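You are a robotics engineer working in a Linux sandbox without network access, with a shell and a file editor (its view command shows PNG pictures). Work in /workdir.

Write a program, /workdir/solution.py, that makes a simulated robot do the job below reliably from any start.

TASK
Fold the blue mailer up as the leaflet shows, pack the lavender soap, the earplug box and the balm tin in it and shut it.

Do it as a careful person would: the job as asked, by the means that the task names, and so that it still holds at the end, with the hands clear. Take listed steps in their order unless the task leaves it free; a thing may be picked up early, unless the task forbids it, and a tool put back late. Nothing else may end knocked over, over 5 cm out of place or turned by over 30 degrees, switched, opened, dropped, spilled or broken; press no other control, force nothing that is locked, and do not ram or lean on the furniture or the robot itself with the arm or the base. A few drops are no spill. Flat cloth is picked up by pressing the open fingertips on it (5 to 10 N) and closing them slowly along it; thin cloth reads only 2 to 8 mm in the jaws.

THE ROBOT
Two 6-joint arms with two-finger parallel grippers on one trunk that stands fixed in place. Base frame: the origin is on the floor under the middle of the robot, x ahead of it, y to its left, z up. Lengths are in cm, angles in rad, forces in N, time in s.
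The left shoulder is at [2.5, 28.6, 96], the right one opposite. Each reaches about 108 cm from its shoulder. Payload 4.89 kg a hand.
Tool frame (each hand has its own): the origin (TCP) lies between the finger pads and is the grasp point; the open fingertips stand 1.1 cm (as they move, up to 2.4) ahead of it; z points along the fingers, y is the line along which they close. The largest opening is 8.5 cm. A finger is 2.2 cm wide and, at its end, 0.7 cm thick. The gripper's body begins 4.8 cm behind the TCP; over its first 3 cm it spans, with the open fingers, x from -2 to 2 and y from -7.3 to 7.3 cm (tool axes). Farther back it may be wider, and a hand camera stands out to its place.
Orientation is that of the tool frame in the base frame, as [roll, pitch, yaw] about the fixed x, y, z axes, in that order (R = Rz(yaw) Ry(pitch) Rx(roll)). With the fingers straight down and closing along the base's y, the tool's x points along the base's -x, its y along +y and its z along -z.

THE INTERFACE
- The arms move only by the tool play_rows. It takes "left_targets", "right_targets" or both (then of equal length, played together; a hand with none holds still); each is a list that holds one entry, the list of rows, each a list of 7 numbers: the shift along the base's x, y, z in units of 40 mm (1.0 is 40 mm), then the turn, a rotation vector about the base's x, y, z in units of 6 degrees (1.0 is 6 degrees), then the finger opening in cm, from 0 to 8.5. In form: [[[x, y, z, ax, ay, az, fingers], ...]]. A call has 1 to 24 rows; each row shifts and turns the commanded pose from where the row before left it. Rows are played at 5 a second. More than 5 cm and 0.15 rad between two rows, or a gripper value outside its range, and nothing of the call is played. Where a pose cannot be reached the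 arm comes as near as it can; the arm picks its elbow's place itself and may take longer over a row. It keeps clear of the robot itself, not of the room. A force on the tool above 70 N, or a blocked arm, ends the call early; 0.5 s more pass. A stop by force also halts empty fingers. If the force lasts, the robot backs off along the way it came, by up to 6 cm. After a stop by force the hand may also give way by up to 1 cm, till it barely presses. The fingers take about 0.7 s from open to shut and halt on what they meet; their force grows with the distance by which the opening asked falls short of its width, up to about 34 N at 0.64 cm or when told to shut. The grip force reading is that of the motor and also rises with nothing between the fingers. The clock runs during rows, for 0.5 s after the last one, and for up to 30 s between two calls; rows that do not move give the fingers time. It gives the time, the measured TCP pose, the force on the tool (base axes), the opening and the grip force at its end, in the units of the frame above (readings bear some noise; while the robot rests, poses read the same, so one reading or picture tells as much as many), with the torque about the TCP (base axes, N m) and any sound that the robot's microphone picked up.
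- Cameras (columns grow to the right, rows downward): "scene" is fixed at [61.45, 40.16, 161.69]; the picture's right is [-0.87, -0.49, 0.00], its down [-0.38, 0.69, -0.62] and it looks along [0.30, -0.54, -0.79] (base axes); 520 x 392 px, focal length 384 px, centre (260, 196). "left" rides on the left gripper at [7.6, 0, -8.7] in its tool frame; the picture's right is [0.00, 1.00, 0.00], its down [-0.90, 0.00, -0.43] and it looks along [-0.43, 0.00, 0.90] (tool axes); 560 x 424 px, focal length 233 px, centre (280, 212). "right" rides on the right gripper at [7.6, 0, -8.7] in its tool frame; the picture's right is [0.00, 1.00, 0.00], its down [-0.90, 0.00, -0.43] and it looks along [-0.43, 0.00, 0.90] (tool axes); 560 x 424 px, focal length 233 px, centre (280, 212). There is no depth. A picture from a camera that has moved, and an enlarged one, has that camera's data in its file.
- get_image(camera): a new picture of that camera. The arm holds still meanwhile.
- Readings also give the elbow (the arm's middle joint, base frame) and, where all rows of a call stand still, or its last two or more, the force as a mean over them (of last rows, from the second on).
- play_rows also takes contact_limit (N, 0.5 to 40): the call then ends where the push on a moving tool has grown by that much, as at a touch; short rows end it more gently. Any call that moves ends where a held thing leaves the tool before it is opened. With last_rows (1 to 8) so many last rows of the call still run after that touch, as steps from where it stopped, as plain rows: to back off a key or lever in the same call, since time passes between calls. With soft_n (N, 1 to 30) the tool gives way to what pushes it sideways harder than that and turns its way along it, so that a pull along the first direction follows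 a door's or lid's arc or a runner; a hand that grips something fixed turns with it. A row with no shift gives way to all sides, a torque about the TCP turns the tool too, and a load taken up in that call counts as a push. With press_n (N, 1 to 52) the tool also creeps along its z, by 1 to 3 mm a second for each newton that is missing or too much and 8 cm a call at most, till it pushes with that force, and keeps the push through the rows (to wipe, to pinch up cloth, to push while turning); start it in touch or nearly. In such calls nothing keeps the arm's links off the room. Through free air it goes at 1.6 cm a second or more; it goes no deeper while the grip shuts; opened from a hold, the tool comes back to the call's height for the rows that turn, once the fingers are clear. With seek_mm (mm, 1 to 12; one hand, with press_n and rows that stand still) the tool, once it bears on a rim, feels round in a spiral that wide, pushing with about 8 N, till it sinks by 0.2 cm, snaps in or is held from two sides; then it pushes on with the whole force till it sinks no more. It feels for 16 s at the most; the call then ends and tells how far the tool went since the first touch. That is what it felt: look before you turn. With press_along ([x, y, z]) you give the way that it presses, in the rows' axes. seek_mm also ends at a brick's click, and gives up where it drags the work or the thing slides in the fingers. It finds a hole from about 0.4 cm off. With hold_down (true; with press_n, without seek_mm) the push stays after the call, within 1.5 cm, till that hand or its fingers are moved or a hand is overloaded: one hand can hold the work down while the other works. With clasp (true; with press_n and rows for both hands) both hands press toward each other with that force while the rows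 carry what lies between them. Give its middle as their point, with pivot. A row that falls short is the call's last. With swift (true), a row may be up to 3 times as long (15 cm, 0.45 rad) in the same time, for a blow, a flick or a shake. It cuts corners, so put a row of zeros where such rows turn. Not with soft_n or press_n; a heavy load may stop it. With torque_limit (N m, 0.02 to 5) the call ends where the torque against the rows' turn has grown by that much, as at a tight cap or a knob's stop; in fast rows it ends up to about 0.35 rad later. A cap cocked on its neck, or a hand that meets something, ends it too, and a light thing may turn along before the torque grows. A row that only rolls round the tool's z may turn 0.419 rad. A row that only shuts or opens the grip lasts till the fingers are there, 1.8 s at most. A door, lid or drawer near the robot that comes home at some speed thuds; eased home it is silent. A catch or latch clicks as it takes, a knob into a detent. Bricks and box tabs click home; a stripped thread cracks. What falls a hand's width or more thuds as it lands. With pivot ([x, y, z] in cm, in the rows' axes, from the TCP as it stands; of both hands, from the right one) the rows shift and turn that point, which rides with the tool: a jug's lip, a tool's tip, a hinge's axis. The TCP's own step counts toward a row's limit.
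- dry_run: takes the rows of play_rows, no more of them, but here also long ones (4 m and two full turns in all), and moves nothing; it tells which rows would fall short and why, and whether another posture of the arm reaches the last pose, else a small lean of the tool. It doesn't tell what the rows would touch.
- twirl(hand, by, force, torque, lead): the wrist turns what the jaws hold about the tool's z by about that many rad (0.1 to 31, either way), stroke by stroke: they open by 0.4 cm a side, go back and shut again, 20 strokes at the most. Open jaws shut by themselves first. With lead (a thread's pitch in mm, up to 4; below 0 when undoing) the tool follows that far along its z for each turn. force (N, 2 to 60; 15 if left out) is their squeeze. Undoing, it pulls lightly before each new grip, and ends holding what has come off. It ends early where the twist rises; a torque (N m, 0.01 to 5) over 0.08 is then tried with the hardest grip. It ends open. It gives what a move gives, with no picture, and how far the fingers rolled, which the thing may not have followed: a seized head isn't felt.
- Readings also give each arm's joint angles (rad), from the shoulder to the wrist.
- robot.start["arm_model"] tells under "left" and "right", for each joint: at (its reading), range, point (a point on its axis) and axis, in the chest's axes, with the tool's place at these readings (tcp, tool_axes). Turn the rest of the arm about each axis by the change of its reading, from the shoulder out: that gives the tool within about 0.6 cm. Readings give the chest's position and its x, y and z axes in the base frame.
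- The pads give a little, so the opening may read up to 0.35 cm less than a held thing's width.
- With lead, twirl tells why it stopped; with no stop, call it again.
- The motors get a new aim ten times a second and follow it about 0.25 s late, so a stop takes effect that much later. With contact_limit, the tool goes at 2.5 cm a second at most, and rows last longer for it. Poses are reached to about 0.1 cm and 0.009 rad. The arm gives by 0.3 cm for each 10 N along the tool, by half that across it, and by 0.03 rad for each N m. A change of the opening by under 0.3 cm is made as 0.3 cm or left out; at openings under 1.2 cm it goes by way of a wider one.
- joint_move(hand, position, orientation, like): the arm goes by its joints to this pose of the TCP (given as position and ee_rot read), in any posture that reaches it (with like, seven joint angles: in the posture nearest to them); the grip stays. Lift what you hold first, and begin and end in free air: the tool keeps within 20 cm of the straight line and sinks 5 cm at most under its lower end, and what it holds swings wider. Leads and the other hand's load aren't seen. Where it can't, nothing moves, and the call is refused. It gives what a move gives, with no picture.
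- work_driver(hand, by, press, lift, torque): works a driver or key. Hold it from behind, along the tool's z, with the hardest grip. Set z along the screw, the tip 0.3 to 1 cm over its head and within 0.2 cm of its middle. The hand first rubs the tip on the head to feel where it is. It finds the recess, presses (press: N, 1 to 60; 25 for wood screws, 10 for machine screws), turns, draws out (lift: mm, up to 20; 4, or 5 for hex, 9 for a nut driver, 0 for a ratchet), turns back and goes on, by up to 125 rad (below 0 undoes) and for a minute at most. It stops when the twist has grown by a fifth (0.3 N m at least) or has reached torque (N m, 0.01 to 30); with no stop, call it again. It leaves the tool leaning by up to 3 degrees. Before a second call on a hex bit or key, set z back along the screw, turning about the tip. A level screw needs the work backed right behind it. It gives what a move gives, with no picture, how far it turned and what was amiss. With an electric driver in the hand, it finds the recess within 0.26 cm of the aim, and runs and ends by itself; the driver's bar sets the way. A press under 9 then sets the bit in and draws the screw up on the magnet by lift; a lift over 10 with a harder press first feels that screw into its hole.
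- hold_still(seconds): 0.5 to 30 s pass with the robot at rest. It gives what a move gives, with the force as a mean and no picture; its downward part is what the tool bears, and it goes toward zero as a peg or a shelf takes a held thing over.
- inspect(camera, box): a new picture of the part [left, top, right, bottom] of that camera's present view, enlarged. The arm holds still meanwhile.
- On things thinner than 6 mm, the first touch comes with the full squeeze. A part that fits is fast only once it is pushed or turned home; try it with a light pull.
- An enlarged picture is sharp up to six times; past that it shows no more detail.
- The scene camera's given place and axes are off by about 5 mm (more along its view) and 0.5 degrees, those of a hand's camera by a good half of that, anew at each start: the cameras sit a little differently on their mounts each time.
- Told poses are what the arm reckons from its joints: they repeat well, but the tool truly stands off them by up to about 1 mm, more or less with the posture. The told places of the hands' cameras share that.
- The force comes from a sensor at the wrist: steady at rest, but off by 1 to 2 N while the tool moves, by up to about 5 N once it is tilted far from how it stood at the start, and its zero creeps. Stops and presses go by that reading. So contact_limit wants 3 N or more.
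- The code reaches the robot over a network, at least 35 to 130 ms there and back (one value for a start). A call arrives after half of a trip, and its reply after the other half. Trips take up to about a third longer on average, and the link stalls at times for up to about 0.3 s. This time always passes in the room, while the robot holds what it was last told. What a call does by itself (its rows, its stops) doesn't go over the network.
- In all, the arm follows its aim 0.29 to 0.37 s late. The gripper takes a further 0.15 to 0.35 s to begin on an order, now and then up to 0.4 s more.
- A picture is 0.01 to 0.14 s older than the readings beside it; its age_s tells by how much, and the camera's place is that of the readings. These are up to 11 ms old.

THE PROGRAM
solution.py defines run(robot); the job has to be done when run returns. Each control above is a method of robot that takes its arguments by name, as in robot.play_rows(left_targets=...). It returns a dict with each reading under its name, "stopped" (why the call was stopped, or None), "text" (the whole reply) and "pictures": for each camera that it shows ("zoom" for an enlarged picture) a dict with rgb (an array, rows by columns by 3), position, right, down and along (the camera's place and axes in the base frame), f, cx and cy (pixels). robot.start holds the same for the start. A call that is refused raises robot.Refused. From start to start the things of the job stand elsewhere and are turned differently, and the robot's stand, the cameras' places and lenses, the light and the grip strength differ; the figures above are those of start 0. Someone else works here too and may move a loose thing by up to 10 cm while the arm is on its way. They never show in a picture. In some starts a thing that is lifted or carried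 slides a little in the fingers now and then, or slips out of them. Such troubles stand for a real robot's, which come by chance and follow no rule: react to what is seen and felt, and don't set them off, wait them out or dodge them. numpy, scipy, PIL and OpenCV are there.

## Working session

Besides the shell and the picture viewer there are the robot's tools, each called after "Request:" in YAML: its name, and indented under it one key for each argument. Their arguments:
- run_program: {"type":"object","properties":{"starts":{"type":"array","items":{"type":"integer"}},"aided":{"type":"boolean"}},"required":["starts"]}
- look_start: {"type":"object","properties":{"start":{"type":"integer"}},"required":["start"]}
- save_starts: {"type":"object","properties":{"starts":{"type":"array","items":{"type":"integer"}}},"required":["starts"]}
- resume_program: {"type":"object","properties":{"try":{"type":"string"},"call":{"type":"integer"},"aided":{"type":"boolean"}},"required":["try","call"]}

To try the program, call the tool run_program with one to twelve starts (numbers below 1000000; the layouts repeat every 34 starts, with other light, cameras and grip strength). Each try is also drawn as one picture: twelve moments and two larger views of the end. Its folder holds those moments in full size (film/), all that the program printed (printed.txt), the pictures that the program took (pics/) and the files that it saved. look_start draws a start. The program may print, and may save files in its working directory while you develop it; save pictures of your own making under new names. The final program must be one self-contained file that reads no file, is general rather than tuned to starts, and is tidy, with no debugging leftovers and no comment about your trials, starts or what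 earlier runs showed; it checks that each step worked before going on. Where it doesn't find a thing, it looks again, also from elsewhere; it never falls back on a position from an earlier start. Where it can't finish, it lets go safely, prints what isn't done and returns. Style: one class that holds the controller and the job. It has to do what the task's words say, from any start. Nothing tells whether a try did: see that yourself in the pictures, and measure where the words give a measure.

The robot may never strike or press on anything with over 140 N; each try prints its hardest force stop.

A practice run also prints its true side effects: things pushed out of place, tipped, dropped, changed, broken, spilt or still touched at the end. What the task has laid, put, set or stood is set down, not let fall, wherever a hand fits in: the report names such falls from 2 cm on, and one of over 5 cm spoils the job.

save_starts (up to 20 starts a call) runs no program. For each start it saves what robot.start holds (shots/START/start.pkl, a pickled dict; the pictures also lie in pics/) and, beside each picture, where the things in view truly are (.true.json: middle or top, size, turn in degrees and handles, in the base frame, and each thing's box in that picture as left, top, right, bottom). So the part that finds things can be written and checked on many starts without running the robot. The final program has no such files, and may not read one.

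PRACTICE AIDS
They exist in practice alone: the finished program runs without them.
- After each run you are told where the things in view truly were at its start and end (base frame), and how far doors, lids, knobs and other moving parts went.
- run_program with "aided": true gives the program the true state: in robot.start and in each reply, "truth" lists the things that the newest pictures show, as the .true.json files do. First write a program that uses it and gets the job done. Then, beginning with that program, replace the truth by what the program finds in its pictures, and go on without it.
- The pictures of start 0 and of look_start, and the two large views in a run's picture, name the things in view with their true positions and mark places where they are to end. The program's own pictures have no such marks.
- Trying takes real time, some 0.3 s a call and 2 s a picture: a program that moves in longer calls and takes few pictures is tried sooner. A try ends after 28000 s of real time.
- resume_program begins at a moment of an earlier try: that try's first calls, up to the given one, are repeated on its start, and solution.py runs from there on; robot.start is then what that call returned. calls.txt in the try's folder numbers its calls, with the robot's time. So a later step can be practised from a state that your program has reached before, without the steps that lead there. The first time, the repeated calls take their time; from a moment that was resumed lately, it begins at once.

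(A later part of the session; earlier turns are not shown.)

Request:
run_program:
  starts: [411,414,418,421,426,428,431,408,412,417,424,433]

```text
start 411: the program ran to its end; ended at 647 s after 296 calls; force stops 0; side effects: none; picture: runs/054_start411/film.png
truly, at the start (base frame, cm): blue mailer middle [74.8, -8.2, 74.1], turned -75.0 degrees; lavender soap middle [65.5, 20.4, 75.8], turned -73.0 degrees; blue mailer inside top [75.2, -8.1, 74.3], turned -75.0 degrees; earplug box middle [73.9, 23.0, 75.7], turned -73.0 degrees; blue mailer right front ear middle [69.0, -20.5, 74.1], turned to -0.0 degrees (shut 90.0, open 0.0); long cork mat middle [69.5, 21.7, 74.4], turned 17.0 degrees; blue mailer right inner wall middle [80.2, -28.0, 74.1], turned to 0.0 degrees (shut 90.0, open 0.0); blue mailer right wall top middle [79.1, -24.0, 74.1], turned to 0.0 degrees (shut 90.0, open 0.0); blue mailer right outer wall middle [78.0, -20.0, 74.1], turned to -0.0 degrees (shut 90.0, open 0.0); blue mailer front wall middle [66.1, -10.6, 74.1], turned to 0.0 degrees (shut 90.0, open 0.0); blue mailer left inner wall middle [69.3, 11.5, 74.2], turned to -0.0 degrees (shut 90.0, open 0.0); small cork mat middle [79.3, -50.1, 74.4], turned 54.0 degrees; blue mailer left wall top middle [70.4, 7.6, 74.2], turned to 0.0 degrees (shut 90.0, open 0.0); blue mailer left outer wall middle [71.5, 3.5, 74.2], turned to 0.0 degrees (shut 90.0, open 0.0); blue mailer right back ear middle [86.0, -15.8, 74.1], turned to -0.0 degrees (shut 90.0, open 0.0); blue mailer left front ear middle [63.5, -0.7, 74.1], turned to -0.0 degrees (shut 90.0, open 0.0)
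truly, at the end (base frame, cm): long cork mat middle [69.5, 21.7, 74.4], turned 17.0 degrees; blue mailer left wall top middle [65.0, 2.9, 81.9], turned to 90.2 degrees (shut 90.0, open 0.0); blue mailer right wall top middle [65.0, -13.1, 81.8], turned to 90.4 degrees (shut 90.0, open 0.0); blue mailer left outer wall middle [65.0, 3.3, 78.0], turned to 89.7 degrees (shut 90.0, open 0.0); blue mailer right outer wall middle [65.0, -13.4, 78.0], turned to 89.7 degrees (shut 90.0, open 0.0); blue mailer left lid wing middle [65.1, 2.1, 79.0], turned to 90.5 degrees (shut 90.0, open 0.0); blue mailer right lid wing middle [65.2, -12.3, 79.0], turned to 90.0 degrees (shut 90.0, open 0.0); blue mailer left inner wall middle [65.0, 2.5, 78.1], turned to 89.2 degrees (shut 90.0, open 0.0); blue mailer lid middle [65.0, -5.1, 81.8], turned to 89.4 degrees (shut 90.0, open 0.0); small cork mat middle [79.3, -50.1, 74.4], turned 54.0 degrees; blue mailer front wall middle [59.8, -5.1, 78.0], turned to 89.4 degrees (shut 90.0, open 0.0); blue mailer back wall middle [70.1, -5.1, 78.0], turned to 90.9 degrees (shut 90.0, open 0.0)
truly, parts that move: blue mailer right front ear turns from 90 (shut) to 0 (open) degrees: -0 at the start, -3.1 to 172 on the way, 89.5 at the end; blue mailer right inner wall turns from 90 (shut) to 0 (open) degrees: 0 at the start, 0 to 110.1 on the way, 89 at the end; blue mailer right wall top turns from 90 (shut) to 0 (open) degrees: 0 at the start, 0 to 98.6 on the way, 90.4 at the end; blue mailer right outer wall turns from 90 (shut) to 0 (open) degrees: -0 at the start, -0 to 90.2 on the way, 89.7 at the end; blue mailer front wall turns from 90 (shut) to 0 (open) degrees: 0 at the start, -6.7 to 136.2 on the way, 89.4 at the end; blue mailer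 left inner wall turns from 90 (shut) to 0 (open) degrees: -0 at the start, -0 to 109.7 on the way, 89.2 at the end; blue mailer left wall top turns from 90 (shut) to 0 (open) degrees: 0 at the start, 0 to 99.2 on the way, 90.2 at the end; blue mailer left outer wall turns from 90 (shut) to 0 (open) degrees: 0 at the start, -0.7 to 90.3 on the way, 89.7 at the end
The mailer is folded, packed and shut.

start 414: the program ran to its end; ended at 652 s after 302 calls; force stops 0; side effects: none; picture: runs/054_start414/film.png
truly, at the start (base frame, cm): blue mailer middle [74.3, 1.9, 74.1], turned -124.0 degrees; lavender soap middle [77.1, 29.4, 75.8], turned 84.0 degrees; blue mailer inside top [74.6, 1.7, 74.3], turned -124.0 degrees; earplug box middle [68.4, 30.3, 75.7], turned 84.0 degrees; balm tin middle [69.8, -40.1, 75.7], turned -35.0 degrees; blue mailer right inner wall middle [62.9, -15.0, 74.1], turned to 0.0 degrees (shut 90.0, open 0.0); blue mailer right wall top middle [65.1, -11.7, 74.1], turned to 0.0 degrees (shut 90.0, open 0.0); blue mailer right outer wall middle [67.5, -8.2, 74.1], turned to -0.0 degrees (shut 90.0, open 0.0); blue mailer right front ear middle [61.2, -1.6, 74.1], turned to -0.0 degrees (shut 90.0, open 0.0); blue mailer right back ear middle [75.9, -11.5, 74.1], turned to -0.0 degrees (shut 90.0, open 0.0); small cork mat middle [69.8, -40.1, 74.4], turned 55.0 degrees; long cork mat middle [73.0, 29.9, 74.4], turned 174.0 degrees; blue mailer right lid wing middle [83.4, -16.3, 74.1], turned to 0.0 degrees (shut 90.0, open 0.0); blue mailer left front ear middle [72.7, 15.4, 74.1], turned to -0.0 degrees (shut 90.0, open 0.0); blue mailer front wall middle [66.9, 6.9, 74.1], turned to 0.0 degrees (shut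 90.0, open 0.0); blue mailer back wall middle [81.8, -3.1, 74.1], turned to -0.0 degrees (shut 90.0, open 0.0)
truly, at the end (base frame, cm): blue mailer left wall top middle [65.1, 4.2, 81.8], turned to 90.5 degrees (shut 90.0, open 0.0); blue mailer right wall top middle [64.8, -11.8, 81.8], turned to 91.9 degrees (shut 90.0, open 0.0); small cork mat middle [69.8, -40.1, 74.4], turned 55.0 degrees; long cork mat middle [73.0, 29.9, 74.4], turned 174.0 degrees; blue mailer left outer wall middle [65.2, 4.6, 78.0], turned to 89.7 degrees (shut 90.0, open 0.0); blue mailer right outer wall middle [64.8, -12.1, 78.0], turned to 89.7 degrees (shut 90.0, open 0.0); blue mailer right lid wing middle [65.0, -11.0, 78.9], turned to 90.2 degrees (shut 90.0, open 0.0); blue mailer left lid wing middle [65.4, 3.3, 78.9], turned to 91.9 degrees (shut 90.0, open 0.0); blue mailer left inner wall middle [65.1, 3.9, 78.1], turned to 89.0 degrees (shut 90.0, open 0.0); blue mailer right inner wall middle [64.8, -11.4, 78.1], turned to 87.5 degrees (shut 90.0, open 0.0); blue mailer lid middle [65.0, -3.8, 81.7], turned to 90.4 degrees (shut 90.0, open 0.0); blue mailer front wall middle [59.8, -3.7, 78.0], turned to 89.5 degrees (shut 90.0, open 0.0); blue mailer back wall middle [70.1, -3.9, 78.0], turned to 90.8 degrees (shut 90.0, open 0.0)
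truly, parts that move: blue mailer right inner wall turns from 90 (shut) to 0 (open) degrees: 0 at the start, 0 to 108.8 on the way, 87.5 at the end; blue mailer right wall top turns from 90 (shut) to 0 (open) degrees: 0 at the start, 0 to 98.6 on the way, 91.9 at the end; blue mailer right outer wall turns from 90 (shut) to 0 (open) degrees: -0 at the start, -0 to 90.4 on the way, 89.7 at the end; blue mailer right front ear turns from 90 (shut) to 0 (open) degrees: -0 at the start, -0.6 to 172 on the way, 89.5 at the end; blue mailer right back ear turns from 90 (shut) to 0 (open) degrees: -0 at the start, -2.7 to 172 on the way, 89.5 at the end; blue mailer right lid wing turns from 90 (shut) to 0 (open) degrees: 0 at the start, 0 to 158.5 on the way, 90.2 at the end; blue mailer left front ear turns from 90 (shut) to 0 (open) degrees: -0 at the start, -0.6 to 164.9 on the way, 89.5 at the end; blue mailer front wall turns from 90 (shut) to 0 (open) degrees: 0 at the start, -6.9 to 134.6 on the way, 89.5 at the end
The mailer is folded, packed and shut.

start 418: the program ran to its end; ended at 686 s after 331 calls; force stops 0; side effects: none; picture: runs/054_start418/film.png
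truly, at the start (base frame, cm): blue mailer middle [75.1, -12.1, 74.1], turned -134.0 degrees; lavender soap middle [70.9, 25.7, 75.8], turned 176.0 degrees; blue mailer inside top [75.3, -12.3, 74.3], turned -134.0 degrees; earplug box middle [70.3, 16.9, 75.7], turned 176.0 degrees; balm tin middle [86.3, -49.8, 75.7], turned 73.0 degrees; blue mailer right inner wall middle [60.8, -26.7, 74.1], turned to 0.0 degrees (shut 90.0, open 0.0); blue mailer right wall top middle [63.6, -23.8, 74.1], turned to 0.0 degrees (shut 90.0, open 0.0); blue mailer right outer wall middle [66.5, -20.8, 74.1], turned to -0.0 degrees (shut 90.0, open 0.0); blue mailer right back ear middle [74.2, -25.6, 74.1], turned to -0.0 degrees (shut 90.0, open 0.0); long cork mat middle [70.6, 21.5, 74.4], turned -94.0 degrees; blue mailer right front ear middle [61.5, -13.2, 74.1], turned to -0.0 degrees (shut 90.0, open 0.0); blue mailer right lid wing middle [80.7, -31.6, 74.1], turned to 0.0 degrees (shut 90.0, open 0.0); blue mailer front wall middle [68.7, -5.8, 74.1], turned to 0.0 degrees (shut 90.0, open 0.0); blue mailer left front ear middle [75.9, 1.5, 74.1], turned to -0.0 degrees (shut 90.0, open 0.0); blue mailer back wall middle [81.5, -18.4, 74.1], turned to -0.0 degrees (shut 90.0, open 0.0); blue mailer lid middle [87.8, -24.5, 74.1], turned to -0.0 degrees (shut 90.0, open 0.0)
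truly, at the end (base frame, cm): long cork mat middle [70.6, 21.5, 74.4], turned -94.0 degrees; blue mailer left wall top middle [64.9, 1.8, 81.8], turned to 91.7 degrees (shut 90.0, open 0.0); blue mailer right wall top middle [64.8, -14.2, 81.8], turned to 90.9 degrees (shut 90.0, open 0.0); blue mailer left outer wall middle [64.9, 2.1, 78.0], turned to 89.7 degrees (shut 90.0, open 0.0); blue mailer right outer wall middle [64.8, -14.6, 78.0], turned to 89.7 degrees (shut 90.0, open 0.0); blue mailer left lid wing middle [65.2, 0.9, 78.9], turned to 91.0 degrees (shut 90.0, open 0.0); blue mailer right lid wing middle [65.1, -13.4, 78.9], turned to 91.2 degrees (shut 90.0, open 0.0); blue mailer left inner wall middle [64.9, 1.4, 78.1], turned to 87.8 degrees (shut 90.0, open 0.0); blue mailer right inner wall middle [64.8, -13.9, 78.1], turned to 88.6 degrees (shut 90.0, open 0.0); blue mailer lid middle [64.9, -6.2, 81.8], turned to 90.3 degrees (shut 90.0, open 0.0); blue mailer front wall middle [59.7, -6.2, 78.0], turned to 89.5 degrees (shut 90.0, open 0.0); blue mailer back wall middle [70.0, -6.3, 78.0], turned to 90.8 degrees (shut 90.0, open 0.0); small cork mat middle [86.3, -49.8, 74.4], turned 163.0 degrees
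truly, parts that move: blue mailer right inner wall turns from 90 (shut) to 0 (open) degrees: 0 at the start, -0.1 to 106.1 on the way, 88.6 at the end; blue mailer right wall top turns from 90 (shut) to 0 (open) degrees: 0 at the start, 0 to 98.1 on the way, 90.9 at the end; blue mailer right outer wall turns from 90 (shut) to 0 (open) degrees: -0 at the start, -0 to 90.2 on the way, 89.7 at the end; blue mailer right back ear turns from 90 (shut) to 0 (open) degrees: -0 at the start, -1.9 to 170.3 on the way, 89.5 at the end; blue mailer right front ear turns from 90 (shut) to 0 (open) degrees: -0 at the start, -1.8 to 172 on the way, 89.5 at the end; blue mailer right lid wing turns from 90 (shut) to 0 (open) degrees: 0 at the start, 0 to 159.9 on the way, 91.2 at the end; blue mailer front wall turns from 90 (shut) to 0 (open) degrees: 0 at the start, -6.5 to 135.4 on the way, 89.5 at the end; blue mailer left front ear turns from 90 (shut) to 0 (open) degrees: -0 at the start, -1.8 to 167.2 on the way, 89.5 at the end
Couldn't pack the balm tin: the balm tin has slipped out.
The mailer is folded, packed and shut.

start 421: the program ran to its end; ended at 743 s after 439 calls; force stops 0; side effects: none; picture: runs/054_start421/film.png
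truly, at the start (base frame, cm): blue mailer middle [73.4, 0.0, 74.1], turned -113.0 degrees; lavender soap middle [69.1, 31.4, 75.8], turned -102.0 degrees; blue mailer inside top [73.8, -0.1, 74.3], turned -113.0 degrees; earplug box middle [77.7, 29.6, 75.7], turned -102.0 degrees; balm tin middle [78.0, -41.7, 75.7], turned -164.0 degrees; blue mailer right inner wall middle [65.5, -18.9, 74.1], turned to 0.0 degrees (shut 90.0, open 0.0); blue mailer right wall top middle [67.1, -15.1, 74.1], turned to 0.0 degrees (shut 90.0, open 0.0); blue mailer right outer wall middle [68.7, -11.2, 74.1], turned to -0.0 degrees (shut 90.0, open 0.0); blue mailer right back ear middle [77.6, -12.9, 74.1], turned to -0.0 degrees (shut 90.0, open 0.0); small cork mat middle [78.0, -41.7, 74.4], turned -74.0 degrees; long cork mat middle [73.2, 30.5, 74.4], turned -12.0 degrees; blue mailer right lid wing middle [85.9, -16.1, 74.1], turned to 0.0 degrees (shut 90.0, open 0.0); blue mailer right front ear middle [61.3, -6.0, 74.1], turned to -0.0 degrees (shut 90.0, open 0.0); blue mailer back wall middle [81.7, -3.5, 74.1], turned to -0.0 degrees (shut 90.0, open 0.0); blue mailer left inner wall middle [81.3, 18.9, 74.2], turned to -0.0 degrees (shut 90.0, open 0.0); blue mailer lid middle [89.9, -6.9, 74.1], turned to -0.0 degrees (shut 90.0, open 0.0)
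truly, at the end (base frame, cm): blue mailer middle [65.0, -4.1, 74.1], turned -90.0 degrees; lavender soap middle [66.3, -4.0, 75.2], turned -90.0 degrees; blue mailer inside top [65.4, -4.1, 74.3], turned -90.0 degrees; earplug box middle [65.4, -4.1, 76.9], turned 179.0 degrees; balm tin middle [78.0, -41.7, 75.7], turned -164.0 degrees; blue mailer left lid wing middle [70.2, 6.0, 86.7], turned to 0.0 degrees (shut 90.0, open 0.0); blue mailer right lid wing middle [70.2, -14.1, 86.7], turned to 0.0 degrees (shut 90.0, open 0.0); blue mailer left wall top middle [65.0, 4.0, 81.8], turned to 92.9 degrees (shut 90.0, open 0.0); blue mailer right wall top middle [65.0, -12.1, 81.8], turned to 91.1 degrees (shut 90.0, open 0.0); long cork mat middle [73.2, 30.5, 74.4], turned -12.0 degrees; blue mailer left outer wall middle [65.0, 4.3, 78.0], turned to 89.7 degrees (shut 90.0, open 0.0); blue mailer right outer wall middle [65.0, -12.4, 78.0], turned to 89.6 degrees (shut 90.0, open 0.0); blue mailer tuck flap middle [70.1, -4.1, 95.3], turned to 1.0 degrees (shut 90.0, open 0.0); blue mailer left front ear middle [62.1, 4.0, 77.9], turned to 89.5 degrees (shut 90.0, open 0.0); blue mailer right front ear middle [62.1, -12.1, 77.9], turned to 89.5 degrees (shut 90.0, open 0.0); blue mailer left inner wall middle [65.0, 3.6, 78.1], turned to 86.6 degrees (shut 90.0, open 0.0)
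truly, parts that move: blue mailer right inner wall turns from 90 (shut) to 0 (open) degrees: 0 at the start, 0 to 108.9 on the way, 88.4 at the end; blue mailer right wall top turns from 90 (shut) to 0 (open) degrees: 0 at the start, 0 to 97.5 on the way, 91.1 at the end; blue mailer right outer wall turns from 90 (shut) to 0 (open) degrees: -0 at the start, -0 to 90.3 on the way, 89.6 at the end; blue mailer right back ear turns from 90 (shut) to 0 (open) degrees: -0 at the start, -1.7 to 172 on the way, 89.5 at the end; blue mailer right lid wing turns from 90 (shut) to 0 (open) degrees: 0 at the start, 0 to 0 on the way, 0 at the end; blue mailer right front ear turns from 90 (shut) to 0 (open) degrees: -0 at the start, -2 to 172 on the way, 89.5 at the end; blue mailer back wall turns from 90 (shut) to 0 (open) degrees: -0 at the start, -0.9 to 135.3 on the way, 89.4 at the end; blue mailer left inner wall turns from 90 (shut) to 0 (open) degrees: -0 at the start, -0 to 105.8 on the way, 86.6 at the end
Couldn't pack the lavender soap: the lavender soap has slipped out.
Couldn't pack the balm tin: the balm tin can't be got at.
Couldn't pack the balm tin: the balm tin can't be got at.
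Couldn't pack the balm tin: the balm tin can't be got at.
Not done: pack the balm tin, crease the flap, crease the left wing, crease the right wing, shut the lid.

start 426: the program ran to its end; ended at 608 s after 285 calls; force stops 0; side effects: none; picture: runs/054_start426/film.png
truly, at the start (base frame, cm): blue mailer middle [70.0, -8.3, 74.1], turned -91.0 degrees; lavender soap middle [73.2, 30.3, 75.8], turned -165.0 degrees; blue mailer inside top [70.4, -8.3, 74.3], turned -91.0 degrees; earplug box middle [75.4, 21.8, 75.7], turned -165.0 degrees; balm tin middle [75.0, -44.2, 75.7], turned 133.0 degrees; long cork mat middle [74.3, 26.3, 74.4], turned -75.0 degrees; blue mailer left inner wall middle [70.2, 12.2, 74.2], turned to -0.0 degrees (shut 90.0, open 0.0); blue mailer left wall top middle [70.2, 8.1, 74.2], turned to 0.0 degrees (shut 90.0, open 0.0); blue mailer left front ear middle [61.3, 2.0, 74.1], turned to -0.0 degrees (shut 90.0, open 0.0); blue mailer right front ear middle [61.1, -18.5, 74.1], turned to -0.0 degrees (shut 90.0, open 0.0); blue mailer left outer wall middle [70.1, 3.9, 74.2], turned to 0.0 degrees (shut 90.0, open 0.0); blue mailer front wall middle [61.1, -8.2, 74.1], turned to 0.0 degrees (shut 90.0, open 0.0); blue mailer right outer wall middle [69.9, -20.5, 74.1], turned to -0.0 degrees (shut 90.0, open 0.0); blue mailer right wall top middle [69.9, -24.7, 74.1], turned to 0.0 degrees (shut 90.0, open 0.0); blue mailer right inner wall middle [69.8, -28.8, 74.1], turned to 0.0 degrees (shut 90.0, open 0.0); blue mailer left back ear middle [79.0, 1.9, 74.1], turned to 0.0 degrees (shut 90.0, open 0.0)
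truly, at the end (base frame, cm): blue mailer right wall top middle [65.1, -12.2, 81.8], turned to 92.4 degrees (shut 90.0, open 0.0); blue mailer left wall top middle [65.1, 3.8, 81.8], turned to 91.7 degrees (shut 90.0, open 0.0); long cork mat middle [74.3, 26.3, 74.4], turned -75.0 degrees; blue mailer right outer wall middle [65.1, -12.5, 78.0], turned to 89.7 degrees (shut 90.0, open 0.0); blue mailer left outer wall middle [65.1, 4.2, 78.0], turned to 89.7 degrees (shut 90.0, open 0.0); blue mailer right lid wing middle [65.3, -11.4, 78.9], turned to 90.6 degrees (shut 90.0, open 0.0); blue mailer left lid wing middle [65.3, 3.0, 78.9], turned to 90.6 degrees (shut 90.0, open 0.0); blue mailer right inner wall middle [65.1, -11.8, 78.1], turned to 87.1 degrees (shut 90.0, open 0.0); blue mailer left inner wall middle [65.1, 3.4, 78.1], turned to 87.7 degrees (shut 90.0, open 0.0); small cork mat middle [75.0, -44.2, 74.4], turned -137.0 degrees; blue mailer lid middle [65.1, -4.2, 81.7], turned to 90.2 degrees (shut 90.0, open 0.0); blue mailer front wall middle [59.9, -4.2, 78.0], turned to 89.3 degrees (shut 90.0, open 0.0); blue mailer back wall middle [70.2, -4.2, 78.0], turned to 91.0 degrees (shut 90.0, open 0.0)
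truly, parts that move: blue mailer left inner wall turns from 90 (shut) to 0 (open) degrees: -0 at the start, -0 to 108 on the way, 87.7 at the end; blue mailer left wall top turns from 90 (shut) to 0 (open) degrees: 0 at the start, 0 to 99.5 on the way, 91.7 at the end; blue mailer left front ear turns from 90 (shut) to 0 (open) degrees: -0 at the start, -1.4 to 166.7 on the way, 89.5 at the end; blue mailer right front ear turns from 90 (shut) to 0 (open) degrees: -0 at the start, -1.4 to 172 on the way, 89.5 at the end; blue mailer left outer wall turns from 90 (shut) to 0 (open) degrees: 0 at the start, -0.7 to 90.3 on the way, 89.7 at the end; blue mailer front wall turns from 90 (shut) to 0 (open) degrees: 0 at the start, -6.7 to 135.1 on the way, 89.3 at the end; blue mailer right outer wall turns from 90 (shut) to 0 (open) degrees: -0 at the start, -0 to 90.4 on the way, 89.7 at the end; blue mailer right wall top turns from 90 (shut) to 0 (open) degrees: 0 at the start, 0 to 98.9 on the way, 92.4 at the end
The mailer is folded, packed and shut.

start 428: the program ran to its end; ended at 644 s after 298 calls; force stops 0; side effects: none; picture: runs/054_start428/film.png
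truly, at the start (base frame, cm): blue mailer middle [73.8, -1.8, 74.1], turned -88.0 degrees; lavender soap middle [71.4, 28.8, 75.8], turned -73.0 degrees; blue mailer inside top [74.2, -1.8, 74.3], turned -88.0 degrees; earplug box middle [79.9, 31.3, 75.7], turned -73.0 degrees; balm tin middle [69.3, -37.4, 75.7], turned -158.0 degrees; long cork mat middle [75.5, 29.9, 74.4], turned 17.0 degrees; blue mailer left inner wall middle [73.3, 18.6, 74.2], turned to -0.0 degrees (shut 90.0, open 0.0); blue mailer left wall top middle [73.4, 14.5, 74.2], turned to 0.0 degrees (shut 90.0, open 0.0); blue mailer left outer wall middle [73.5, 10.4, 74.2], turned to 0.0 degrees (shut 90.0, open 0.0); blue mailer left front ear middle [64.7, 8.2, 74.1], turned to -0.0 degrees (shut 90.0, open 0.0); blue mailer right front ear middle [65.3, -12.3, 74.1], turned to -0.0 degrees (shut 90.0, open 0.0); blue mailer left back ear middle [82.4, 8.7, 74.1], turned to 0.0 degrees (shut 90.0, open 0.0); blue mailer front wall middle [64.9, -2.1, 74.1], turned to 0.0 degrees (shut 90.0, open 0.0); blue mailer right outer wall middle [74.2, -14.0, 74.1], turned to -0.0 degrees (shut 90.0, open 0.0); blue mailer right wall top middle [74.3, -18.2, 74.1], turned to 0.0 degrees (shut 90.0, open 0.0); blue mailer right inner wall middle [74.4, -22.3, 74.1], turned to 0.0 degrees (shut 90.0, open 0.0)
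truly, at the end (base frame, cm): small cork mat middle [69.3, -37.4, 74.4], turned -68.0 degrees; blue mailer right wall top middle [64.8, -12.1, 81.8], turned to 92.4 degrees (shut 90.0, open 0.0); blue mailer left wall top middle [64.8, 3.9, 81.8], turned to 91.5 degrees (shut 90.0, open 0.0); long cork mat middle [75.5, 29.9, 74.4], turned 17.0 degrees; blue mailer right outer wall middle [64.8, -12.5, 78.0], turned to 89.7 degrees (shut 90.0, open 0.0); blue mailer right lid wing middle [65.0, -11.3, 79.0], turned to 90.2 degrees (shut 90.0, open 0.0); blue mailer left outer wall middle [64.8, 4.2, 78.0], turned to 89.7 degrees (shut 90.0, open 0.0); blue mailer left lid wing middle [65.0, 3.0, 79.0], turned to 90.7 degrees (shut 90.0, open 0.0); blue mailer right inner wall middle [64.8, -11.8, 78.1], turned to 87.1 degrees (shut 90.0, open 0.0); blue mailer left inner wall middle [64.8, 3.5, 78.1], turned to 88.0 degrees (shut 90.0, open 0.0); blue mailer lid middle [64.8, -4.1, 81.8], turned to 89.5 degrees (shut 90.0, open 0.0); blue mailer front wall middle [59.6, -4.1, 78.0], turned to 89.3 degrees (shut 90.0, open 0.0); blue mailer back wall middle [69.9, -4.1, 78.0], turned to 91.0 degrees (shut 90.0, open 0.0)
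truly, parts that move: blue mailer left inner wall turns from 90 (shut) to 0 (open) degrees: -0 at the start, -0 to 108.7 on the way, 88 at the end; blue mailer left wall top turns from 90 (shut) to 0 (open) degrees: 0 at the start, 0 to 99.3 on the way, 91.5 at the end; blue mailer left outer wall turns from 90 (shut) to 0 (open) degrees: 0 at the start, 0 to 90.3 on the way, 89.7 at the end; blue mailer left front ear turns from 90 (shut) to 0 (open) degrees: -0 at the start, -1.3 to 164.7 on the way, 90 at the end; blue mailer right front ear turns from 90 (shut) to 0 (open) degrees: -0 at the start, -1.3 to 172 on the way, 89.5 at the end; blue mailer left back ear turns from 90 (shut) to 0 (open) degrees: 0 at the start, -1.4 to 163.4 on the way, 90 at the end; blue mailer front wall turns from 90 (shut) to 0 (open) degrees: 0 at the start, -6.4 to 135.1 on the way, 89.3 at the end; blue mailer right outer wall turns from 90 (shut) to 0 (open) degrees: -0 at the start, -0 to 90.4 on the way, 89.7 at the end
The mailer is folded, packed and shut.

start 431: the program ran to its end; ended at 598 s after 294 calls; force stops 0; side effects: none; picture: runs/054_start431/film.png
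truly, at the start (base frame, cm): blue mailer middle [75.9, -14.5, 74.1], turned -115.0 degrees; lavender soap middle [73.8, 18.9, 75.8], turned 170.0 degrees; blue mailer inside top [76.3, -14.7, 74.3], turned -115.0 degrees; earplug box middle [72.3, 10.3, 75.7], turned 170.0 degrees; balm tin middle [75.3, -53.6, 75.7], turned -11.0 degrees; long cork mat middle [73.1, 14.8, 74.4], turned -100.0 degrees; blue mailer right inner wall middle [67.2, -33.0, 74.1], turned to 0.0 degrees (shut 90.0, open 0.0); blue mailer right wall top middle [68.9, -29.3, 74.1], turned to 0.0 degrees (shut 90.0, open 0.0); blue mailer right outer wall middle [70.7, -25.6, 74.1], turned to -0.0 degrees (shut 90.0, open 0.0); blue mailer right front ear middle [63.5, -20.0, 74.1], turned to -0.0 degrees (shut 90.0, open 0.0); blue mailer left front ear middle [72.3, -1.5, 74.1], turned to -0.0 degrees (shut 90.0, open 0.0); blue mailer right back ear middle [79.5, -27.6, 74.1], turned to -0.0 degrees (shut 90.0, open 0.0); small cork mat middle [75.3, -53.6, 74.4], turned 79.0 degrees; blue mailer left inner wall middle [84.7, 4.0, 74.2], turned to -0.0 degrees (shut 90.0, open 0.0); blue mailer left wall top middle [82.9, 0.3, 74.2], turned to 0.0 degrees (shut 90.0, open 0.0); blue mailer front wall middle [67.8, -10.7, 74.1], turned to 0.0 degrees (shut 90.0, open 0.0)
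truly, at the end (base frame, cm): blue mailer middle [70.1, -13.0, 74.1], turned -90.0 degrees; lavender soap middle [70.4, -13.1, 75.2], turned 179.0 degrees; blue mailer inside top [70.5, -13.0, 74.3], turned -90.0 degrees; earplug box middle [70.5, -13.1, 76.9], turned 179.0 degrees; balm tin middle [69.8, -24.8, 76.1], turned -52.0 degrees; blue mailer right lid wing middle [75.3, -23.0, 86.7], turned to 0.0 degrees (shut 90.0, open 0.0); blue mailer left lid wing middle [75.3, -3.0, 86.7], turned to 0.0 degrees (shut 90.0, open 0.0); long cork mat middle [73.1, 14.8, 74.4], turned -100.0 degrees; blue mailer right wall top middle [70.1, -21.0, 81.8], turned to 92.2 degrees (shut 90.0, open 0.0); blue mailer left wall top middle [70.1, -5.0, 81.8], turned to 92.3 degrees (shut 90.0, open 0.0); small cork mat middle [75.3, -53.6, 74.4], turned 79.0 degrees; blue mailer right outer wall middle [70.1, -21.4, 78.0], turned to 89.7 degrees (shut 90.0, open 0.0); blue mailer tuck flap middle [75.2, -13.0, 95.3], turned to 1.0 degrees (shut 90.0, open 0.0); blue mailer left outer wall middle [70.1, -4.6, 78.0], turned to 89.7 degrees (shut 90.0, open 0.0); blue mailer right front ear middle [67.2, -21.0, 77.9], turned to 89.7 degrees (shut 90.0, open 0.0); blue mailer left front ear middle [67.2, -5.0, 77.9], turned to 89.7 degrees (shut 90.0, open 0.0)
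truly, parts that move: blue mailer right inner wall turns from 90 (shut) to 0 (open) degrees: 0 at the start, 0 to 108.7 on the way, 87.2 at the end; blue mailer right wall top turns from 90 (shut) to 0 (open) degrees: 0 at the start, 0 to 98.5 on the way, 92.2 at the end; blue mailer right outer wall turns from 90 (shut) to 0 (open) degrees: -0 at the start, -0 to 90.1 on the way, 89.7 at the end; blue mailer right front ear turns from 90 (shut) to 0 (open) degrees: -0 at the start, -1 to 172 on the way, 89.7 at the end; blue mailer left front ear turns from 90 (shut) to 0 (open) degrees: -0 at the start, -1 to 167.8 on the way, 89.7 at the end; blue mailer right back ear turns from 90 (shut) to 0 (open) degrees: -0 at the start, -3.1 to 172 on the way, 89.7 at the end; blue mailer left inner wall turns from 90 (shut) to 0 (open) degrees: -0 at the start, -0 to 108.8 on the way, 87.2 at the end; blue mailer left wall top turns from 90 (shut) to 0 (open) degrees: 0 at the start, 0 to 99 on the way, 92.3 at the end
Couldn't fold the left ears: the back wall isn't drawn upright.
Couldn't pack the balm tin: the balm tin has slipped out.
Couldn't pack the balm tin: the balm tin isn't seen.
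Couldn't pack the balm tin: the balm tin isn't seen.
Not done: pack the balm tin, crease the flap, crease the left wing, crease the right wing, shut the lid.

start 408: the program ran to its end; ended at 639 s after 298 calls; force stops 0; side effects: none; picture: runs/054_start408/film.png
truly, at the start (base frame, cm): blue mailer middle [73.2, -20.7, 74.1], turned -59.0 degrees; lavender soap middle [79.3, 15.7, 75.8], turned 108.0 degrees; blue mailer inside top [73.6, -20.5, 74.3], turned -59.0 degrees; earplug box middle [70.9, 12.9, 75.7], turned 108.0 degrees; balm tin middle [92.3, -51.3, 75.7], turned 12.0 degrees; blue mailer left inner wall middle [62.7, -3.1, 74.2], turned to -0.0 degrees (shut 90.0, open 0.0); blue mailer left wall top middle [64.8, -6.6, 74.2], turned to 0.0 degrees (shut 90.0, open 0.0); long cork mat middle [75.3, 14.4, 74.4], turned -162.0 degrees; blue mailer right front ear middle [70.9, -34.1, 74.1], turned to -0.0 degrees (shut 90.0, open 0.0); blue mailer front wall middle [65.5, -25.3, 74.1], turned to 0.0 degrees (shut 90.0, open 0.0); blue mailer left outer wall middle [67.0, -10.2, 74.2], turned to 0.0 degrees (shut 90.0, open 0.0); blue mailer left front ear middle [60.3, -16.4, 74.1], turned to -0.0 degrees (shut 90.0, open 0.0); blue mailer left back ear middle [75.5, -7.3, 74.1], turned to 0.0 degrees (shut 90.0, open 0.0); blue mailer right outer wall middle [79.5, -31.1, 74.1], turned to -0.0 degrees (shut 90.0, open 0.0); blue mailer right wall top middle [81.7, -34.7, 74.1], turned to 0.0 degrees (shut 90.0, open 0.0)
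truly, at the end (base frame, cm): long cork mat middle [75.3, 14.4, 74.4], turned -162.0 degrees; blue mailer left wall top middle [70.1, -3.8, 81.8], turned to 90.6 degrees (shut 90.0, open 0.0); blue mailer right wall top middle [70.3, -19.8, 81.8], turned to 93.4 degrees (shut 90.0, open 0.0); blue mailer left outer wall middle [70.1, -3.5, 78.0], turned to 89.7 degrees (shut 90.0, open 0.0); blue mailer left lid wing middle [70.3, -4.7, 78.9], turned to 90.6 degrees (shut 90.0, open 0.0); blue mailer right outer wall middle [70.3, -20.2, 78.0], turned to 89.7 degrees (shut 90.0, open 0.0); blue mailer right lid wing middle [70.5, -19.0, 78.9], turned to 89.7 degrees (shut 90.0, open 0.0); blue mailer left inner wall middle [70.1, -4.2, 78.1], turned to 88.9 degrees (shut 90.0, open 0.0); blue mailer right inner wall middle [70.3, -19.5, 78.1], turned to 86.1 degrees (shut 90.0, open 0.0); blue mailer lid middle [70.2, -11.8, 81.8], turned to 90.0 degrees (shut 90.0, open 0.0); blue mailer front wall middle [65.0, -11.9, 78.0], turned to 89.3 degrees (shut 90.0, open 0.0); blue mailer back wall middle [75.3, -11.8, 78.0], turned to 91.0 degrees (shut 90.0, open 0.0); small cork mat middle [92.3, -51.3, 74.4], turned 102.0 degrees
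truly, parts that move: blue mailer left inner wall turns from 90 (shut) to 0 (open) degrees: -0 at the start, -0 to 100 on the way, 88.9 at the end; blue mailer left wall top turns from 90 (shut) to 0 (open) degrees: 0 at the start, 0 to 99.2 on the way, 90.6 at the end; blue mailer right front ear turns from 90 (shut) to 0 (open) degrees: -0 at the start, -0.2 to 172 on the way, 89.5 at the end; blue mailer front wall turns from 90 (shut) to 0 (open) degrees: 0 at the start, -6 to 134.3 on the way, 89.3 at the end; blue mailer left outer wall turns from 90 (shut) to 0 (open) degrees: 0 at the start, -2.1 to 90.2 on the way, 89.7 at the end; blue mailer left front ear turns from 90 (shut) to 0 (open) degrees: -0 at the start, -0.2 to 168.2 on the way, 89.9 at the end; blue mailer left back ear turns from 90 (shut) to 0 (open) degrees: 0 at the start, -2.1 to 162.8 on the way, 89.9 at the end; blue mailer right outer wall turns from 90 (shut) to 0 (open) degrees: -0 at the start, -0 to 90.4 on the way, 89.7 at the end
The mailer is folded, packed and shut.

start 412: the program ran to its end; ended at 653 s after 297 calls; force stops 0; side effects: none; picture: runs/054_start412/film.png
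truly, at the start (base frame, cm): blue mailer middle [73.1, -2.4, 74.1], turned -81.0 degrees; lavender soap middle [77.5, 28.1, 75.8], turned 64.0 degrees; blue mailer inside top [73.5, -2.4, 74.3], turned -81.0 degrees; earplug box middle [69.7, 32.0, 75.7], turned 64.0 degrees; balm tin middle [86.1, -35.5, 75.7], turned -44.0 degrees; blue mailer right front ear middle [66.0, -14.0, 74.1], turned to -0.0 degrees (shut 90.0, open 0.0); blue mailer right wall top middle [75.7, -18.6, 74.1], turned to 0.0 degrees (shut 90.0, open 0.0); blue mailer right inner wall middle [76.4, -22.7, 74.1], turned to 0.0 degrees (shut 90.0, open 0.0); blue mailer right outer wall middle [75.0, -14.5, 74.1], turned to -0.0 degrees (shut 90.0, open 0.0); blue mailer front wall middle [64.2, -3.9, 74.1], turned to 0.0 degrees (shut 90.0, open 0.0); blue mailer right back ear middle [83.5, -11.2, 74.1], turned to -0.0 degrees (shut 90.0, open 0.0); blue mailer left inner wall middle [69.8, 17.8, 74.2], turned to -0.0 degrees (shut 90.0, open 0.0); blue mailer left front ear middle [62.7, 6.3, 74.1], turned to -0.0 degrees (shut 90.0, open 0.0); blue mailer left wall top middle [70.4, 13.7, 74.2], turned to 0.0 degrees (shut 90.0, open 0.0); small cork mat middle [86.1, -35.5, 74.4], turned 46.0 degrees; blue mailer left outer wall middle [71.1, 9.6, 74.2], turned to 0.0 degrees (shut 90.0, open 0.0)
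truly, at the end (base frame, cm): blue mailer right wall top middle [64.8, -12.3, 81.8], turned to 91.4 degrees (shut 90.0, open 0.0); blue mailer left wall top middle [65.1, 3.7, 81.8], turned to 92.5 degrees (shut 90.0, open 0.0); long cork mat middle [73.8, 30.0, 74.4], turned 154.0 degrees; blue mailer right outer wall middle [64.7, -12.7, 78.0], turned to 89.7 degrees (shut 90.0, open 0.0); blue mailer left outer wall middle [65.1, 4.0, 78.0], turned to 89.7 degrees (shut 90.0, open 0.0); blue mailer right lid wing middle [65.0, -11.5, 78.9], turned to 91.3 degrees (shut 90.0, open 0.0); blue mailer left lid wing middle [65.3, 2.8, 78.9], turned to 91.7 degrees (shut 90.0, open 0.0); blue mailer right inner wall middle [64.8, -12.0, 78.1], turned to 88.0 degrees (shut 90.0, open 0.0); blue mailer left inner wall middle [65.1, 3.3, 78.1], turned to 87.0 degrees (shut 90.0, open 0.0); blue mailer lid middle [65.0, -4.3, 81.8], turned to 90.0 degrees (shut 90.0, open 0.0); small cork mat middle [86.1, -35.5, 74.4], turned 46.0 degrees; blue mailer front wall middle [59.7, -4.2, 78.0], turned to 89.5 degrees (shut 90.0, open 0.0); blue mailer back wall middle [70.0, -4.4, 78.0], turned to 90.8 degrees (shut 90.0, open 0.0)
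truly, parts that move: blue mailer right front ear turns from 90 (shut) to 0 (open) degrees: -0 at the start, -1.5 to 172 on the way, 89.5 at the end; blue mailer right wall top turns from 90 (shut) to 0 (open) degrees: 0 at the start, 0 to 99 on the way, 91.4 at the end; blue mailer right inner wall turns from 90 (shut) to 0 (open) degrees: 0 at the start, 0 to 107.1 on the way, 88 at the end; blue mailer right outer wall turns from 90 (shut) to 0 (open) degrees: -0 at the start, -0 to 90.4 on the way, 89.7 at the end; blue mailer front wall turns from 90 (shut) to 0 (open) degrees: 0 at the start, -6.6 to 135.2 on the way, 89.5 at the end; blue mailer right back ear turns from 90 (shut) to 0 (open) degrees: -0 at the start, -2.4 to 168.1 on the way, 89.5 at the end; blue mailer left inner wall turns from 90 (shut) to 0 (open) degrees: -0 at the start, -0 to 103.9 on the way, 87 at the end; blue mailer left front ear turns from 90 (shut) to 0 (open) degrees: -0 at the start, -1.5 to 167.5 on the way, 89.5 at the end
The mailer is folded, packed and shut.

start 417: the program ran to its end; ended at 653 s after 296 calls; force stops 0; side effects: none; picture: runs/054_start417/film.png
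truly, at the start (base frame, cm): blue mailer middle [75.1, -15.3, 74.1], turned -78.0 degrees; lavender soap middle [85.0, 16.2, 75.8], turned 88.0 degrees; blue mailer inside top [75.5, -15.2, 74.3], turned -78.0 degrees; earplug box middle [76.2, 16.4, 75.7], turned 88.0 degrees; balm tin middle [84.2, -56.5, 75.7], turned -18.0 degrees; blue mailer right front ear middle [68.6, -27.3, 74.1], turned to -0.0 degrees (shut 90.0, open 0.0); blue mailer right inner wall middle [79.5, -35.3, 74.1], turned to 0.0 degrees (shut 90.0, open 0.0); blue mailer right wall top middle [78.6, -31.3, 74.1], turned to 0.0 degrees (shut 90.0, open 0.0); blue mailer right outer wall middle [77.7, -27.2, 74.1], turned to -0.0 degrees (shut 90.0, open 0.0); blue mailer front wall middle [66.3, -17.3, 74.1], turned to 0.0 degrees (shut 90.0, open 0.0); small cork mat middle [84.2, -56.5, 74.4], turned 72.0 degrees; blue mailer left inner wall middle [70.7, 4.7, 74.2], turned to -0.0 degrees (shut 90.0, open 0.0); long cork mat middle [80.8, 16.3, 74.4], turned 178.0 degrees; blue mailer left wall top middle [71.6, 0.7, 74.2], turned to 0.0 degrees (shut 90.0, open 0.0); blue mailer right back ear middle [85.9, -23.5, 74.1], turned to -0.0 degrees (shut 90.0, open 0.0); blue mailer left outer wall middle [72.5, -3.4, 74.2], turned to 0.0 degrees (shut 90.0, open 0.0)
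truly, at the end (base frame, cm): blue mailer right wall top middle [69.9, -16.0, 81.8], turned to 92.5 degrees (shut 90.0, open 0.0); blue mailer left wall top middle [69.9, 0.0, 81.9], turned to 90.2 degrees (shut 90.0, open 0.0); long cork mat middle [80.8, 16.3, 74.4], turned 178.0 degrees; blue mailer right outer wall middle [69.9, -16.3, 78.0], turned to 89.7 degrees (shut 90.0, open 0.0); blue mailer left outer wall middle [69.9, 0.4, 78.0], turned to 89.7 degrees (shut 90.0, open 0.0); blue mailer right lid wing middle [70.1, -15.1, 79.0], turned to 91.7 degrees (shut 90.0, open 0.0); blue mailer left lid wing middle [70.1, -0.8, 79.0], turned to 90.7 degrees (shut 90.0, open 0.0); blue mailer right inner wall middle [69.9, -15.6, 78.1], turned to 87.0 degrees (shut 90.0, open 0.0); blue mailer left inner wall middle [69.9, -0.4, 78.1], turned to 89.3 degrees (shut 90.0, open 0.0); blue mailer lid middle [70.0, -8.0, 81.8], turned to 89.1 degrees (shut 90.0, open 0.0); blue mailer front wall middle [64.7, -8.0, 78.0], turned to 89.4 degrees (shut 90.0, open 0.0); blue mailer back wall middle [75.0, -8.0, 78.0], turned to 90.9 degrees (shut 90.0, open 0.0); small cork mat middle [84.2, -56.5, 74.4], turned 72.0 degrees
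truly, parts that move: blue mailer right front ear turns from 90 (shut) to 0 (open) degrees: -0 at the start, -0.5 to 172 on the way, 89.5 at the end; blue mailer right inner wall turns from 90 (shut) to 0 (open) degrees: 0 at the start, 0 to 109.2 on the way, 87 at the end; blue mailer right wall top turns from 90 (shut) to 0 (open) degrees: 0 at the start, 0 to 98.4 on the way, 92.5 at the end; blue mailer right outer wall turns from 90 (shut) to 0 (open) degrees: -0 at the start, -0 to 90.2 on the way, 89.7 at the end; blue mailer front wall turns from 90 (shut) to 0 (open) degrees: 0 at the start, -6.4 to 134.5 on the way, 89.4 at the end; blue mailer left inner wall turns from 90 (shut) to 0 (open) degrees: -0 at the start, -0 to 107.4 on the way, 89.3 at the end; blue mailer left wall top turns from 90 (shut) to 0 (open) degrees: 0 at the start, 0 to 99.3 on the way, 90.2 at the end; blue mailer right back ear turns from 90 (shut) to 0 (open) degrees: -0 at the start, -0.7 to 171.6 on the way, 89.5 at the end
The mailer is folded, packed and shut.

start 424: the program ran to its end; ended at 665 s after 314 calls; force stops 0; side effects: none; picture: runs/054_start424/film.png
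truly, at the start (base frame, cm): blue mailer middle [74.2, -20.5, 74.1], turned -125.0 degrees; lavender soap middle [88.0, 15.3, 75.8], turned -161.0 degrees; blue mailer inside top [74.5, -20.7, 74.3], turned -125.0 degrees; earplug box middle [90.9, 7.0, 75.7], turned -161.0 degrees; balm tin middle [89.6, -55.7, 75.7], turned -76.0 degrees; blue mailer right inner wall middle [62.5, -37.3, 74.1], turned to -0.0 degrees (shut 90.0, open 0.0); blue mailer right wall top middle [64.8, -33.9, 74.1], turned to -0.0 degrees (shut 90.0, open 0.0); blue mailer right outer wall middle [67.2, -30.5, 74.1], turned to -0.0 degrees (shut 90.0, open 0.0); blue mailer right back ear middle [75.6, -34.0, 74.1], turned to -0.0 degrees (shut 90.0, open 0.0); blue mailer right front ear middle [61.0, -23.9, 74.1], turned to -0.0 degrees (shut 90.0, open 0.0); blue mailer right lid wing middle [83.0, -38.8, 74.1], turned to 0.0 degrees (shut 90.0, open 0.0); blue mailer back wall middle [81.6, -25.6, 74.1], turned to -0.0 degrees (shut 90.0, open 0.0); blue mailer left front ear middle [72.8, -7.0, 74.1], turned to -0.0 degrees (shut 90.0, open 0.0); blue mailer front wall middle [66.8, -15.4, 74.1], turned to 0.0 degrees (shut 90.0, open 0.0); blue mailer lid middle [88.8, -30.7, 74.1], turned to -0.0 degrees (shut 90.0, open 0.0); long cork mat middle [89.4, 11.4, 74.4], turned -71.0 degrees
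truly, at the end (base frame, cm): blue mailer left wall top middle [69.8, -8.8, 81.8], turned to 90.4 degrees (shut 90.0, open 0.0); blue mailer right wall top middle [69.9, -24.8, 81.8], turned to 92.7 degrees (shut 90.0, open 0.0); blue mailer left outer wall middle [69.8, -8.4, 78.0], turned to 89.7 degrees (shut 90.0, open 0.0); blue mailer right outer wall middle [69.9, -25.2, 78.0], turned to 89.7 degrees (shut 90.0, open 0.0); blue mailer left lid wing middle [70.0, -9.6, 78.9], turned to 90.8 degrees (shut 90.0, open 0.0); blue mailer right lid wing middle [70.1, -24.0, 78.9], turned to 89.9 degrees (shut 90.0, open 0.0); blue mailer left inner wall middle [69.8, -9.2, 78.1], turned to 89.1 degrees (shut 90.0, open 0.0); blue mailer right inner wall middle [69.9, -24.4, 78.1], turned to 86.8 degrees (shut 90.0, open 0.0); long cork mat middle [89.4, 11.4, 74.4], turned -71.0 degrees; blue mailer lid middle [69.9, -16.8, 81.8], turned to 90.0 degrees (shut 90.0, open 0.0); small cork mat middle [89.6, -55.7, 74.4], turned 14.0 degrees; blue mailer front wall middle [64.7, -16.8, 78.0], turned to 89.3 degrees (shut 90.0, open 0.0); blue mailer back wall middle [75.0, -16.8, 78.0], turned to 91.0 degrees (shut 90.0, open 0.0)
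truly, parts that move: blue mailer right inner wall turns from 90 (shut) to 0 (open) degrees: -0 at the start, -0 to 100.3 on the way, 86.8 at the end; blue mailer right wall top turns from 90 (shut) to 0 (open) degrees: -0 at the start, -0 to 98.6 on the way, 92.7 at the end; blue mailer right outer wall turns from 90 (shut) to 0 (open) degrees: -0 at the start, -0 to 90.3 on the way, 89.7 at the end; blue mailer right back ear turns from 90 (shut) to 0 (open) degrees: -0 at the start, -2.9 to 171.4 on the way, 89.5 at the end; blue mailer right front ear turns from 90 (shut) to 0 (open) degrees: -0 at the start, -0 to 172 on the way, 89.5 at the end; blue mailer right lid wing turns from 90 (shut) to 0 (open) degrees: 0 at the start, 0 to 158 on the way, 89.9 at the end; blue mailer back wall turns from 90 (shut) to 0 (open) degrees: -0 at the start, -0.9 to 136.1 on the way, 91 at the end; blue mailer left front ear turns from 90 (shut) to 0 (open) degrees: -0 at the start, -0 to 166.8 on the way, 89.5 at the end
The mailer is folded, packed and shut.

start 433: the program ran to its end; ended at 647 s after 298 calls; force stops 0; side effects: none; picture: runs/054_start433/film.png
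truly, at the start (base frame, cm): blue mailer middle [74.0, -4.5, 74.1], turned -84.0 degrees; lavender soap middle [85.8, 18.3, 75.8], turned -16.0 degrees; blue mailer inside top [74.4, -4.4, 74.3], turned -84.0 degrees; earplug box middle [88.3, 26.7, 75.7], turned -16.0 degrees; balm tin middle [81.8, -41.5, 75.7], turned 162.0 degrees; blue mailer right front ear middle [66.3, -15.6, 74.1], turned to -0.0 degrees (shut 90.0, open 0.0); blue mailer left inner wall middle [72.0, 15.9, 74.2], turned to -0.0 degrees (shut 90.0, open 0.0); blue mailer left wall top middle [72.4, 11.8, 74.2], turned to 0.0 degrees (shut 90.0, open 0.0); blue mailer left outer wall middle [72.8, 7.6, 74.2], turned to 0.0 degrees (shut 90.0, open 0.0); blue mailer left front ear middle [64.2, 4.8, 74.1], turned to -0.0 degrees (shut 90.0, open 0.0); blue mailer right wall top middle [75.7, -20.8, 74.1], turned to 0.0 degrees (shut 90.0, open 0.0); blue mailer right inner wall middle [76.1, -24.9, 74.1], turned to 0.0 degrees (shut 90.0, open 0.0); blue mailer right outer wall middle [75.3, -16.6, 74.1], turned to -0.0 degrees (shut 90.0, open 0.0); blue mailer front wall middle [65.1, -5.4, 74.1], turned to 0.0 degrees (shut 90.0, open 0.0); long cork mat middle [87.0, 22.3, 74.4], turned 74.0 degrees; blue mailer left back ear middle [81.8, 6.6, 74.1], turned to 0.0 degrees (shut 90.0, open 0.0)
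truly, at the end (base frame, cm): blue mailer right wall top middle [64.9, -14.2, 81.8], turned to 91.7 degrees (shut 90.0, open 0.0); blue mailer left wall top middle [64.9, 1.9, 81.8], turned to 91.8 degrees (shut 90.0, open 0.0); blue mailer right outer wall middle [64.9, -14.5, 78.0], turned to 89.7 degrees (shut 90.0, open 0.0); blue mailer left outer wall middle [64.9, 2.2, 78.0], turned to 89.7 degrees (shut 90.0, open 0.0); blue mailer right lid wing middle [65.0, -13.3, 79.0], turned to 90.4 degrees (shut 90.0, open 0.0); blue mailer left lid wing middle [65.0, 1.1, 79.0], turned to 90.2 degrees (shut 90.0, open 0.0); blue mailer right inner wall middle [64.9, -13.8, 78.1], turned to 87.7 degrees (shut 90.0, open 0.0); blue mailer left inner wall middle [64.9, 1.5, 78.1], turned to 87.6 degrees (shut 90.0, open 0.0); small cork mat middle [81.8, -41.5, 74.4], turned -108.0 degrees; blue mailer lid middle [64.9, -6.1, 81.9], turned to 88.8 degrees (shut 90.0, open 0.0); long cork mat middle [87.0, 22.3, 74.4], turned 74.0 degrees; blue mailer front wall middle [59.7, -6.1, 78.0], turned to 89.4 degrees (shut 90.0, open 0.0); blue mailer back wall middle [70.0, -6.1, 78.0], turned to 90.9 degrees (shut 90.0, open 0.0)
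truly, parts that move: blue mailer right front ear turns from 90 (shut) to 0 (open) degrees: -0 at the start, -0.3 to 172 on the way, 89.5 at the end; blue mailer left inner wall turns from 90 (shut) to 0 (open) degrees: -0 at the start, -0 to 100.4 on the way, 87.6 at the end; blue mailer left wall top turns from 90 (shut) to 0 (open) degrees: 0 at the start, 0 to 98.7 on the way, 91.8 at the end; blue mailer left outer wall turns from 90 (shut) to 0 (open) degrees: 0 at the start, -0.3 to 90.3 on the way, 89.7 at the end; blue mailer left front ear turns from 90 (shut) to 0 (open) degrees: -0 at the start, -0.2 to 168.5 on the way, 89.5 at the end; blue mailer right wall top turns from 90 (shut) to 0 (open) degrees: 0 at the start, 0 to 98.9 on the way, 91.7 at the end; blue mailer right inner wall turns from 90 (shut) to 0 (open) degrees: 0 at the start, 0 to 109.8 on the way, 87.7 at the end; blue mailer right outer wall turns from 90 (shut) to 0 (open) degrees: -0 at the start, -0 to 90.3 on the way, 89.7 at the end
The mailer is folded, packed and shut.
```

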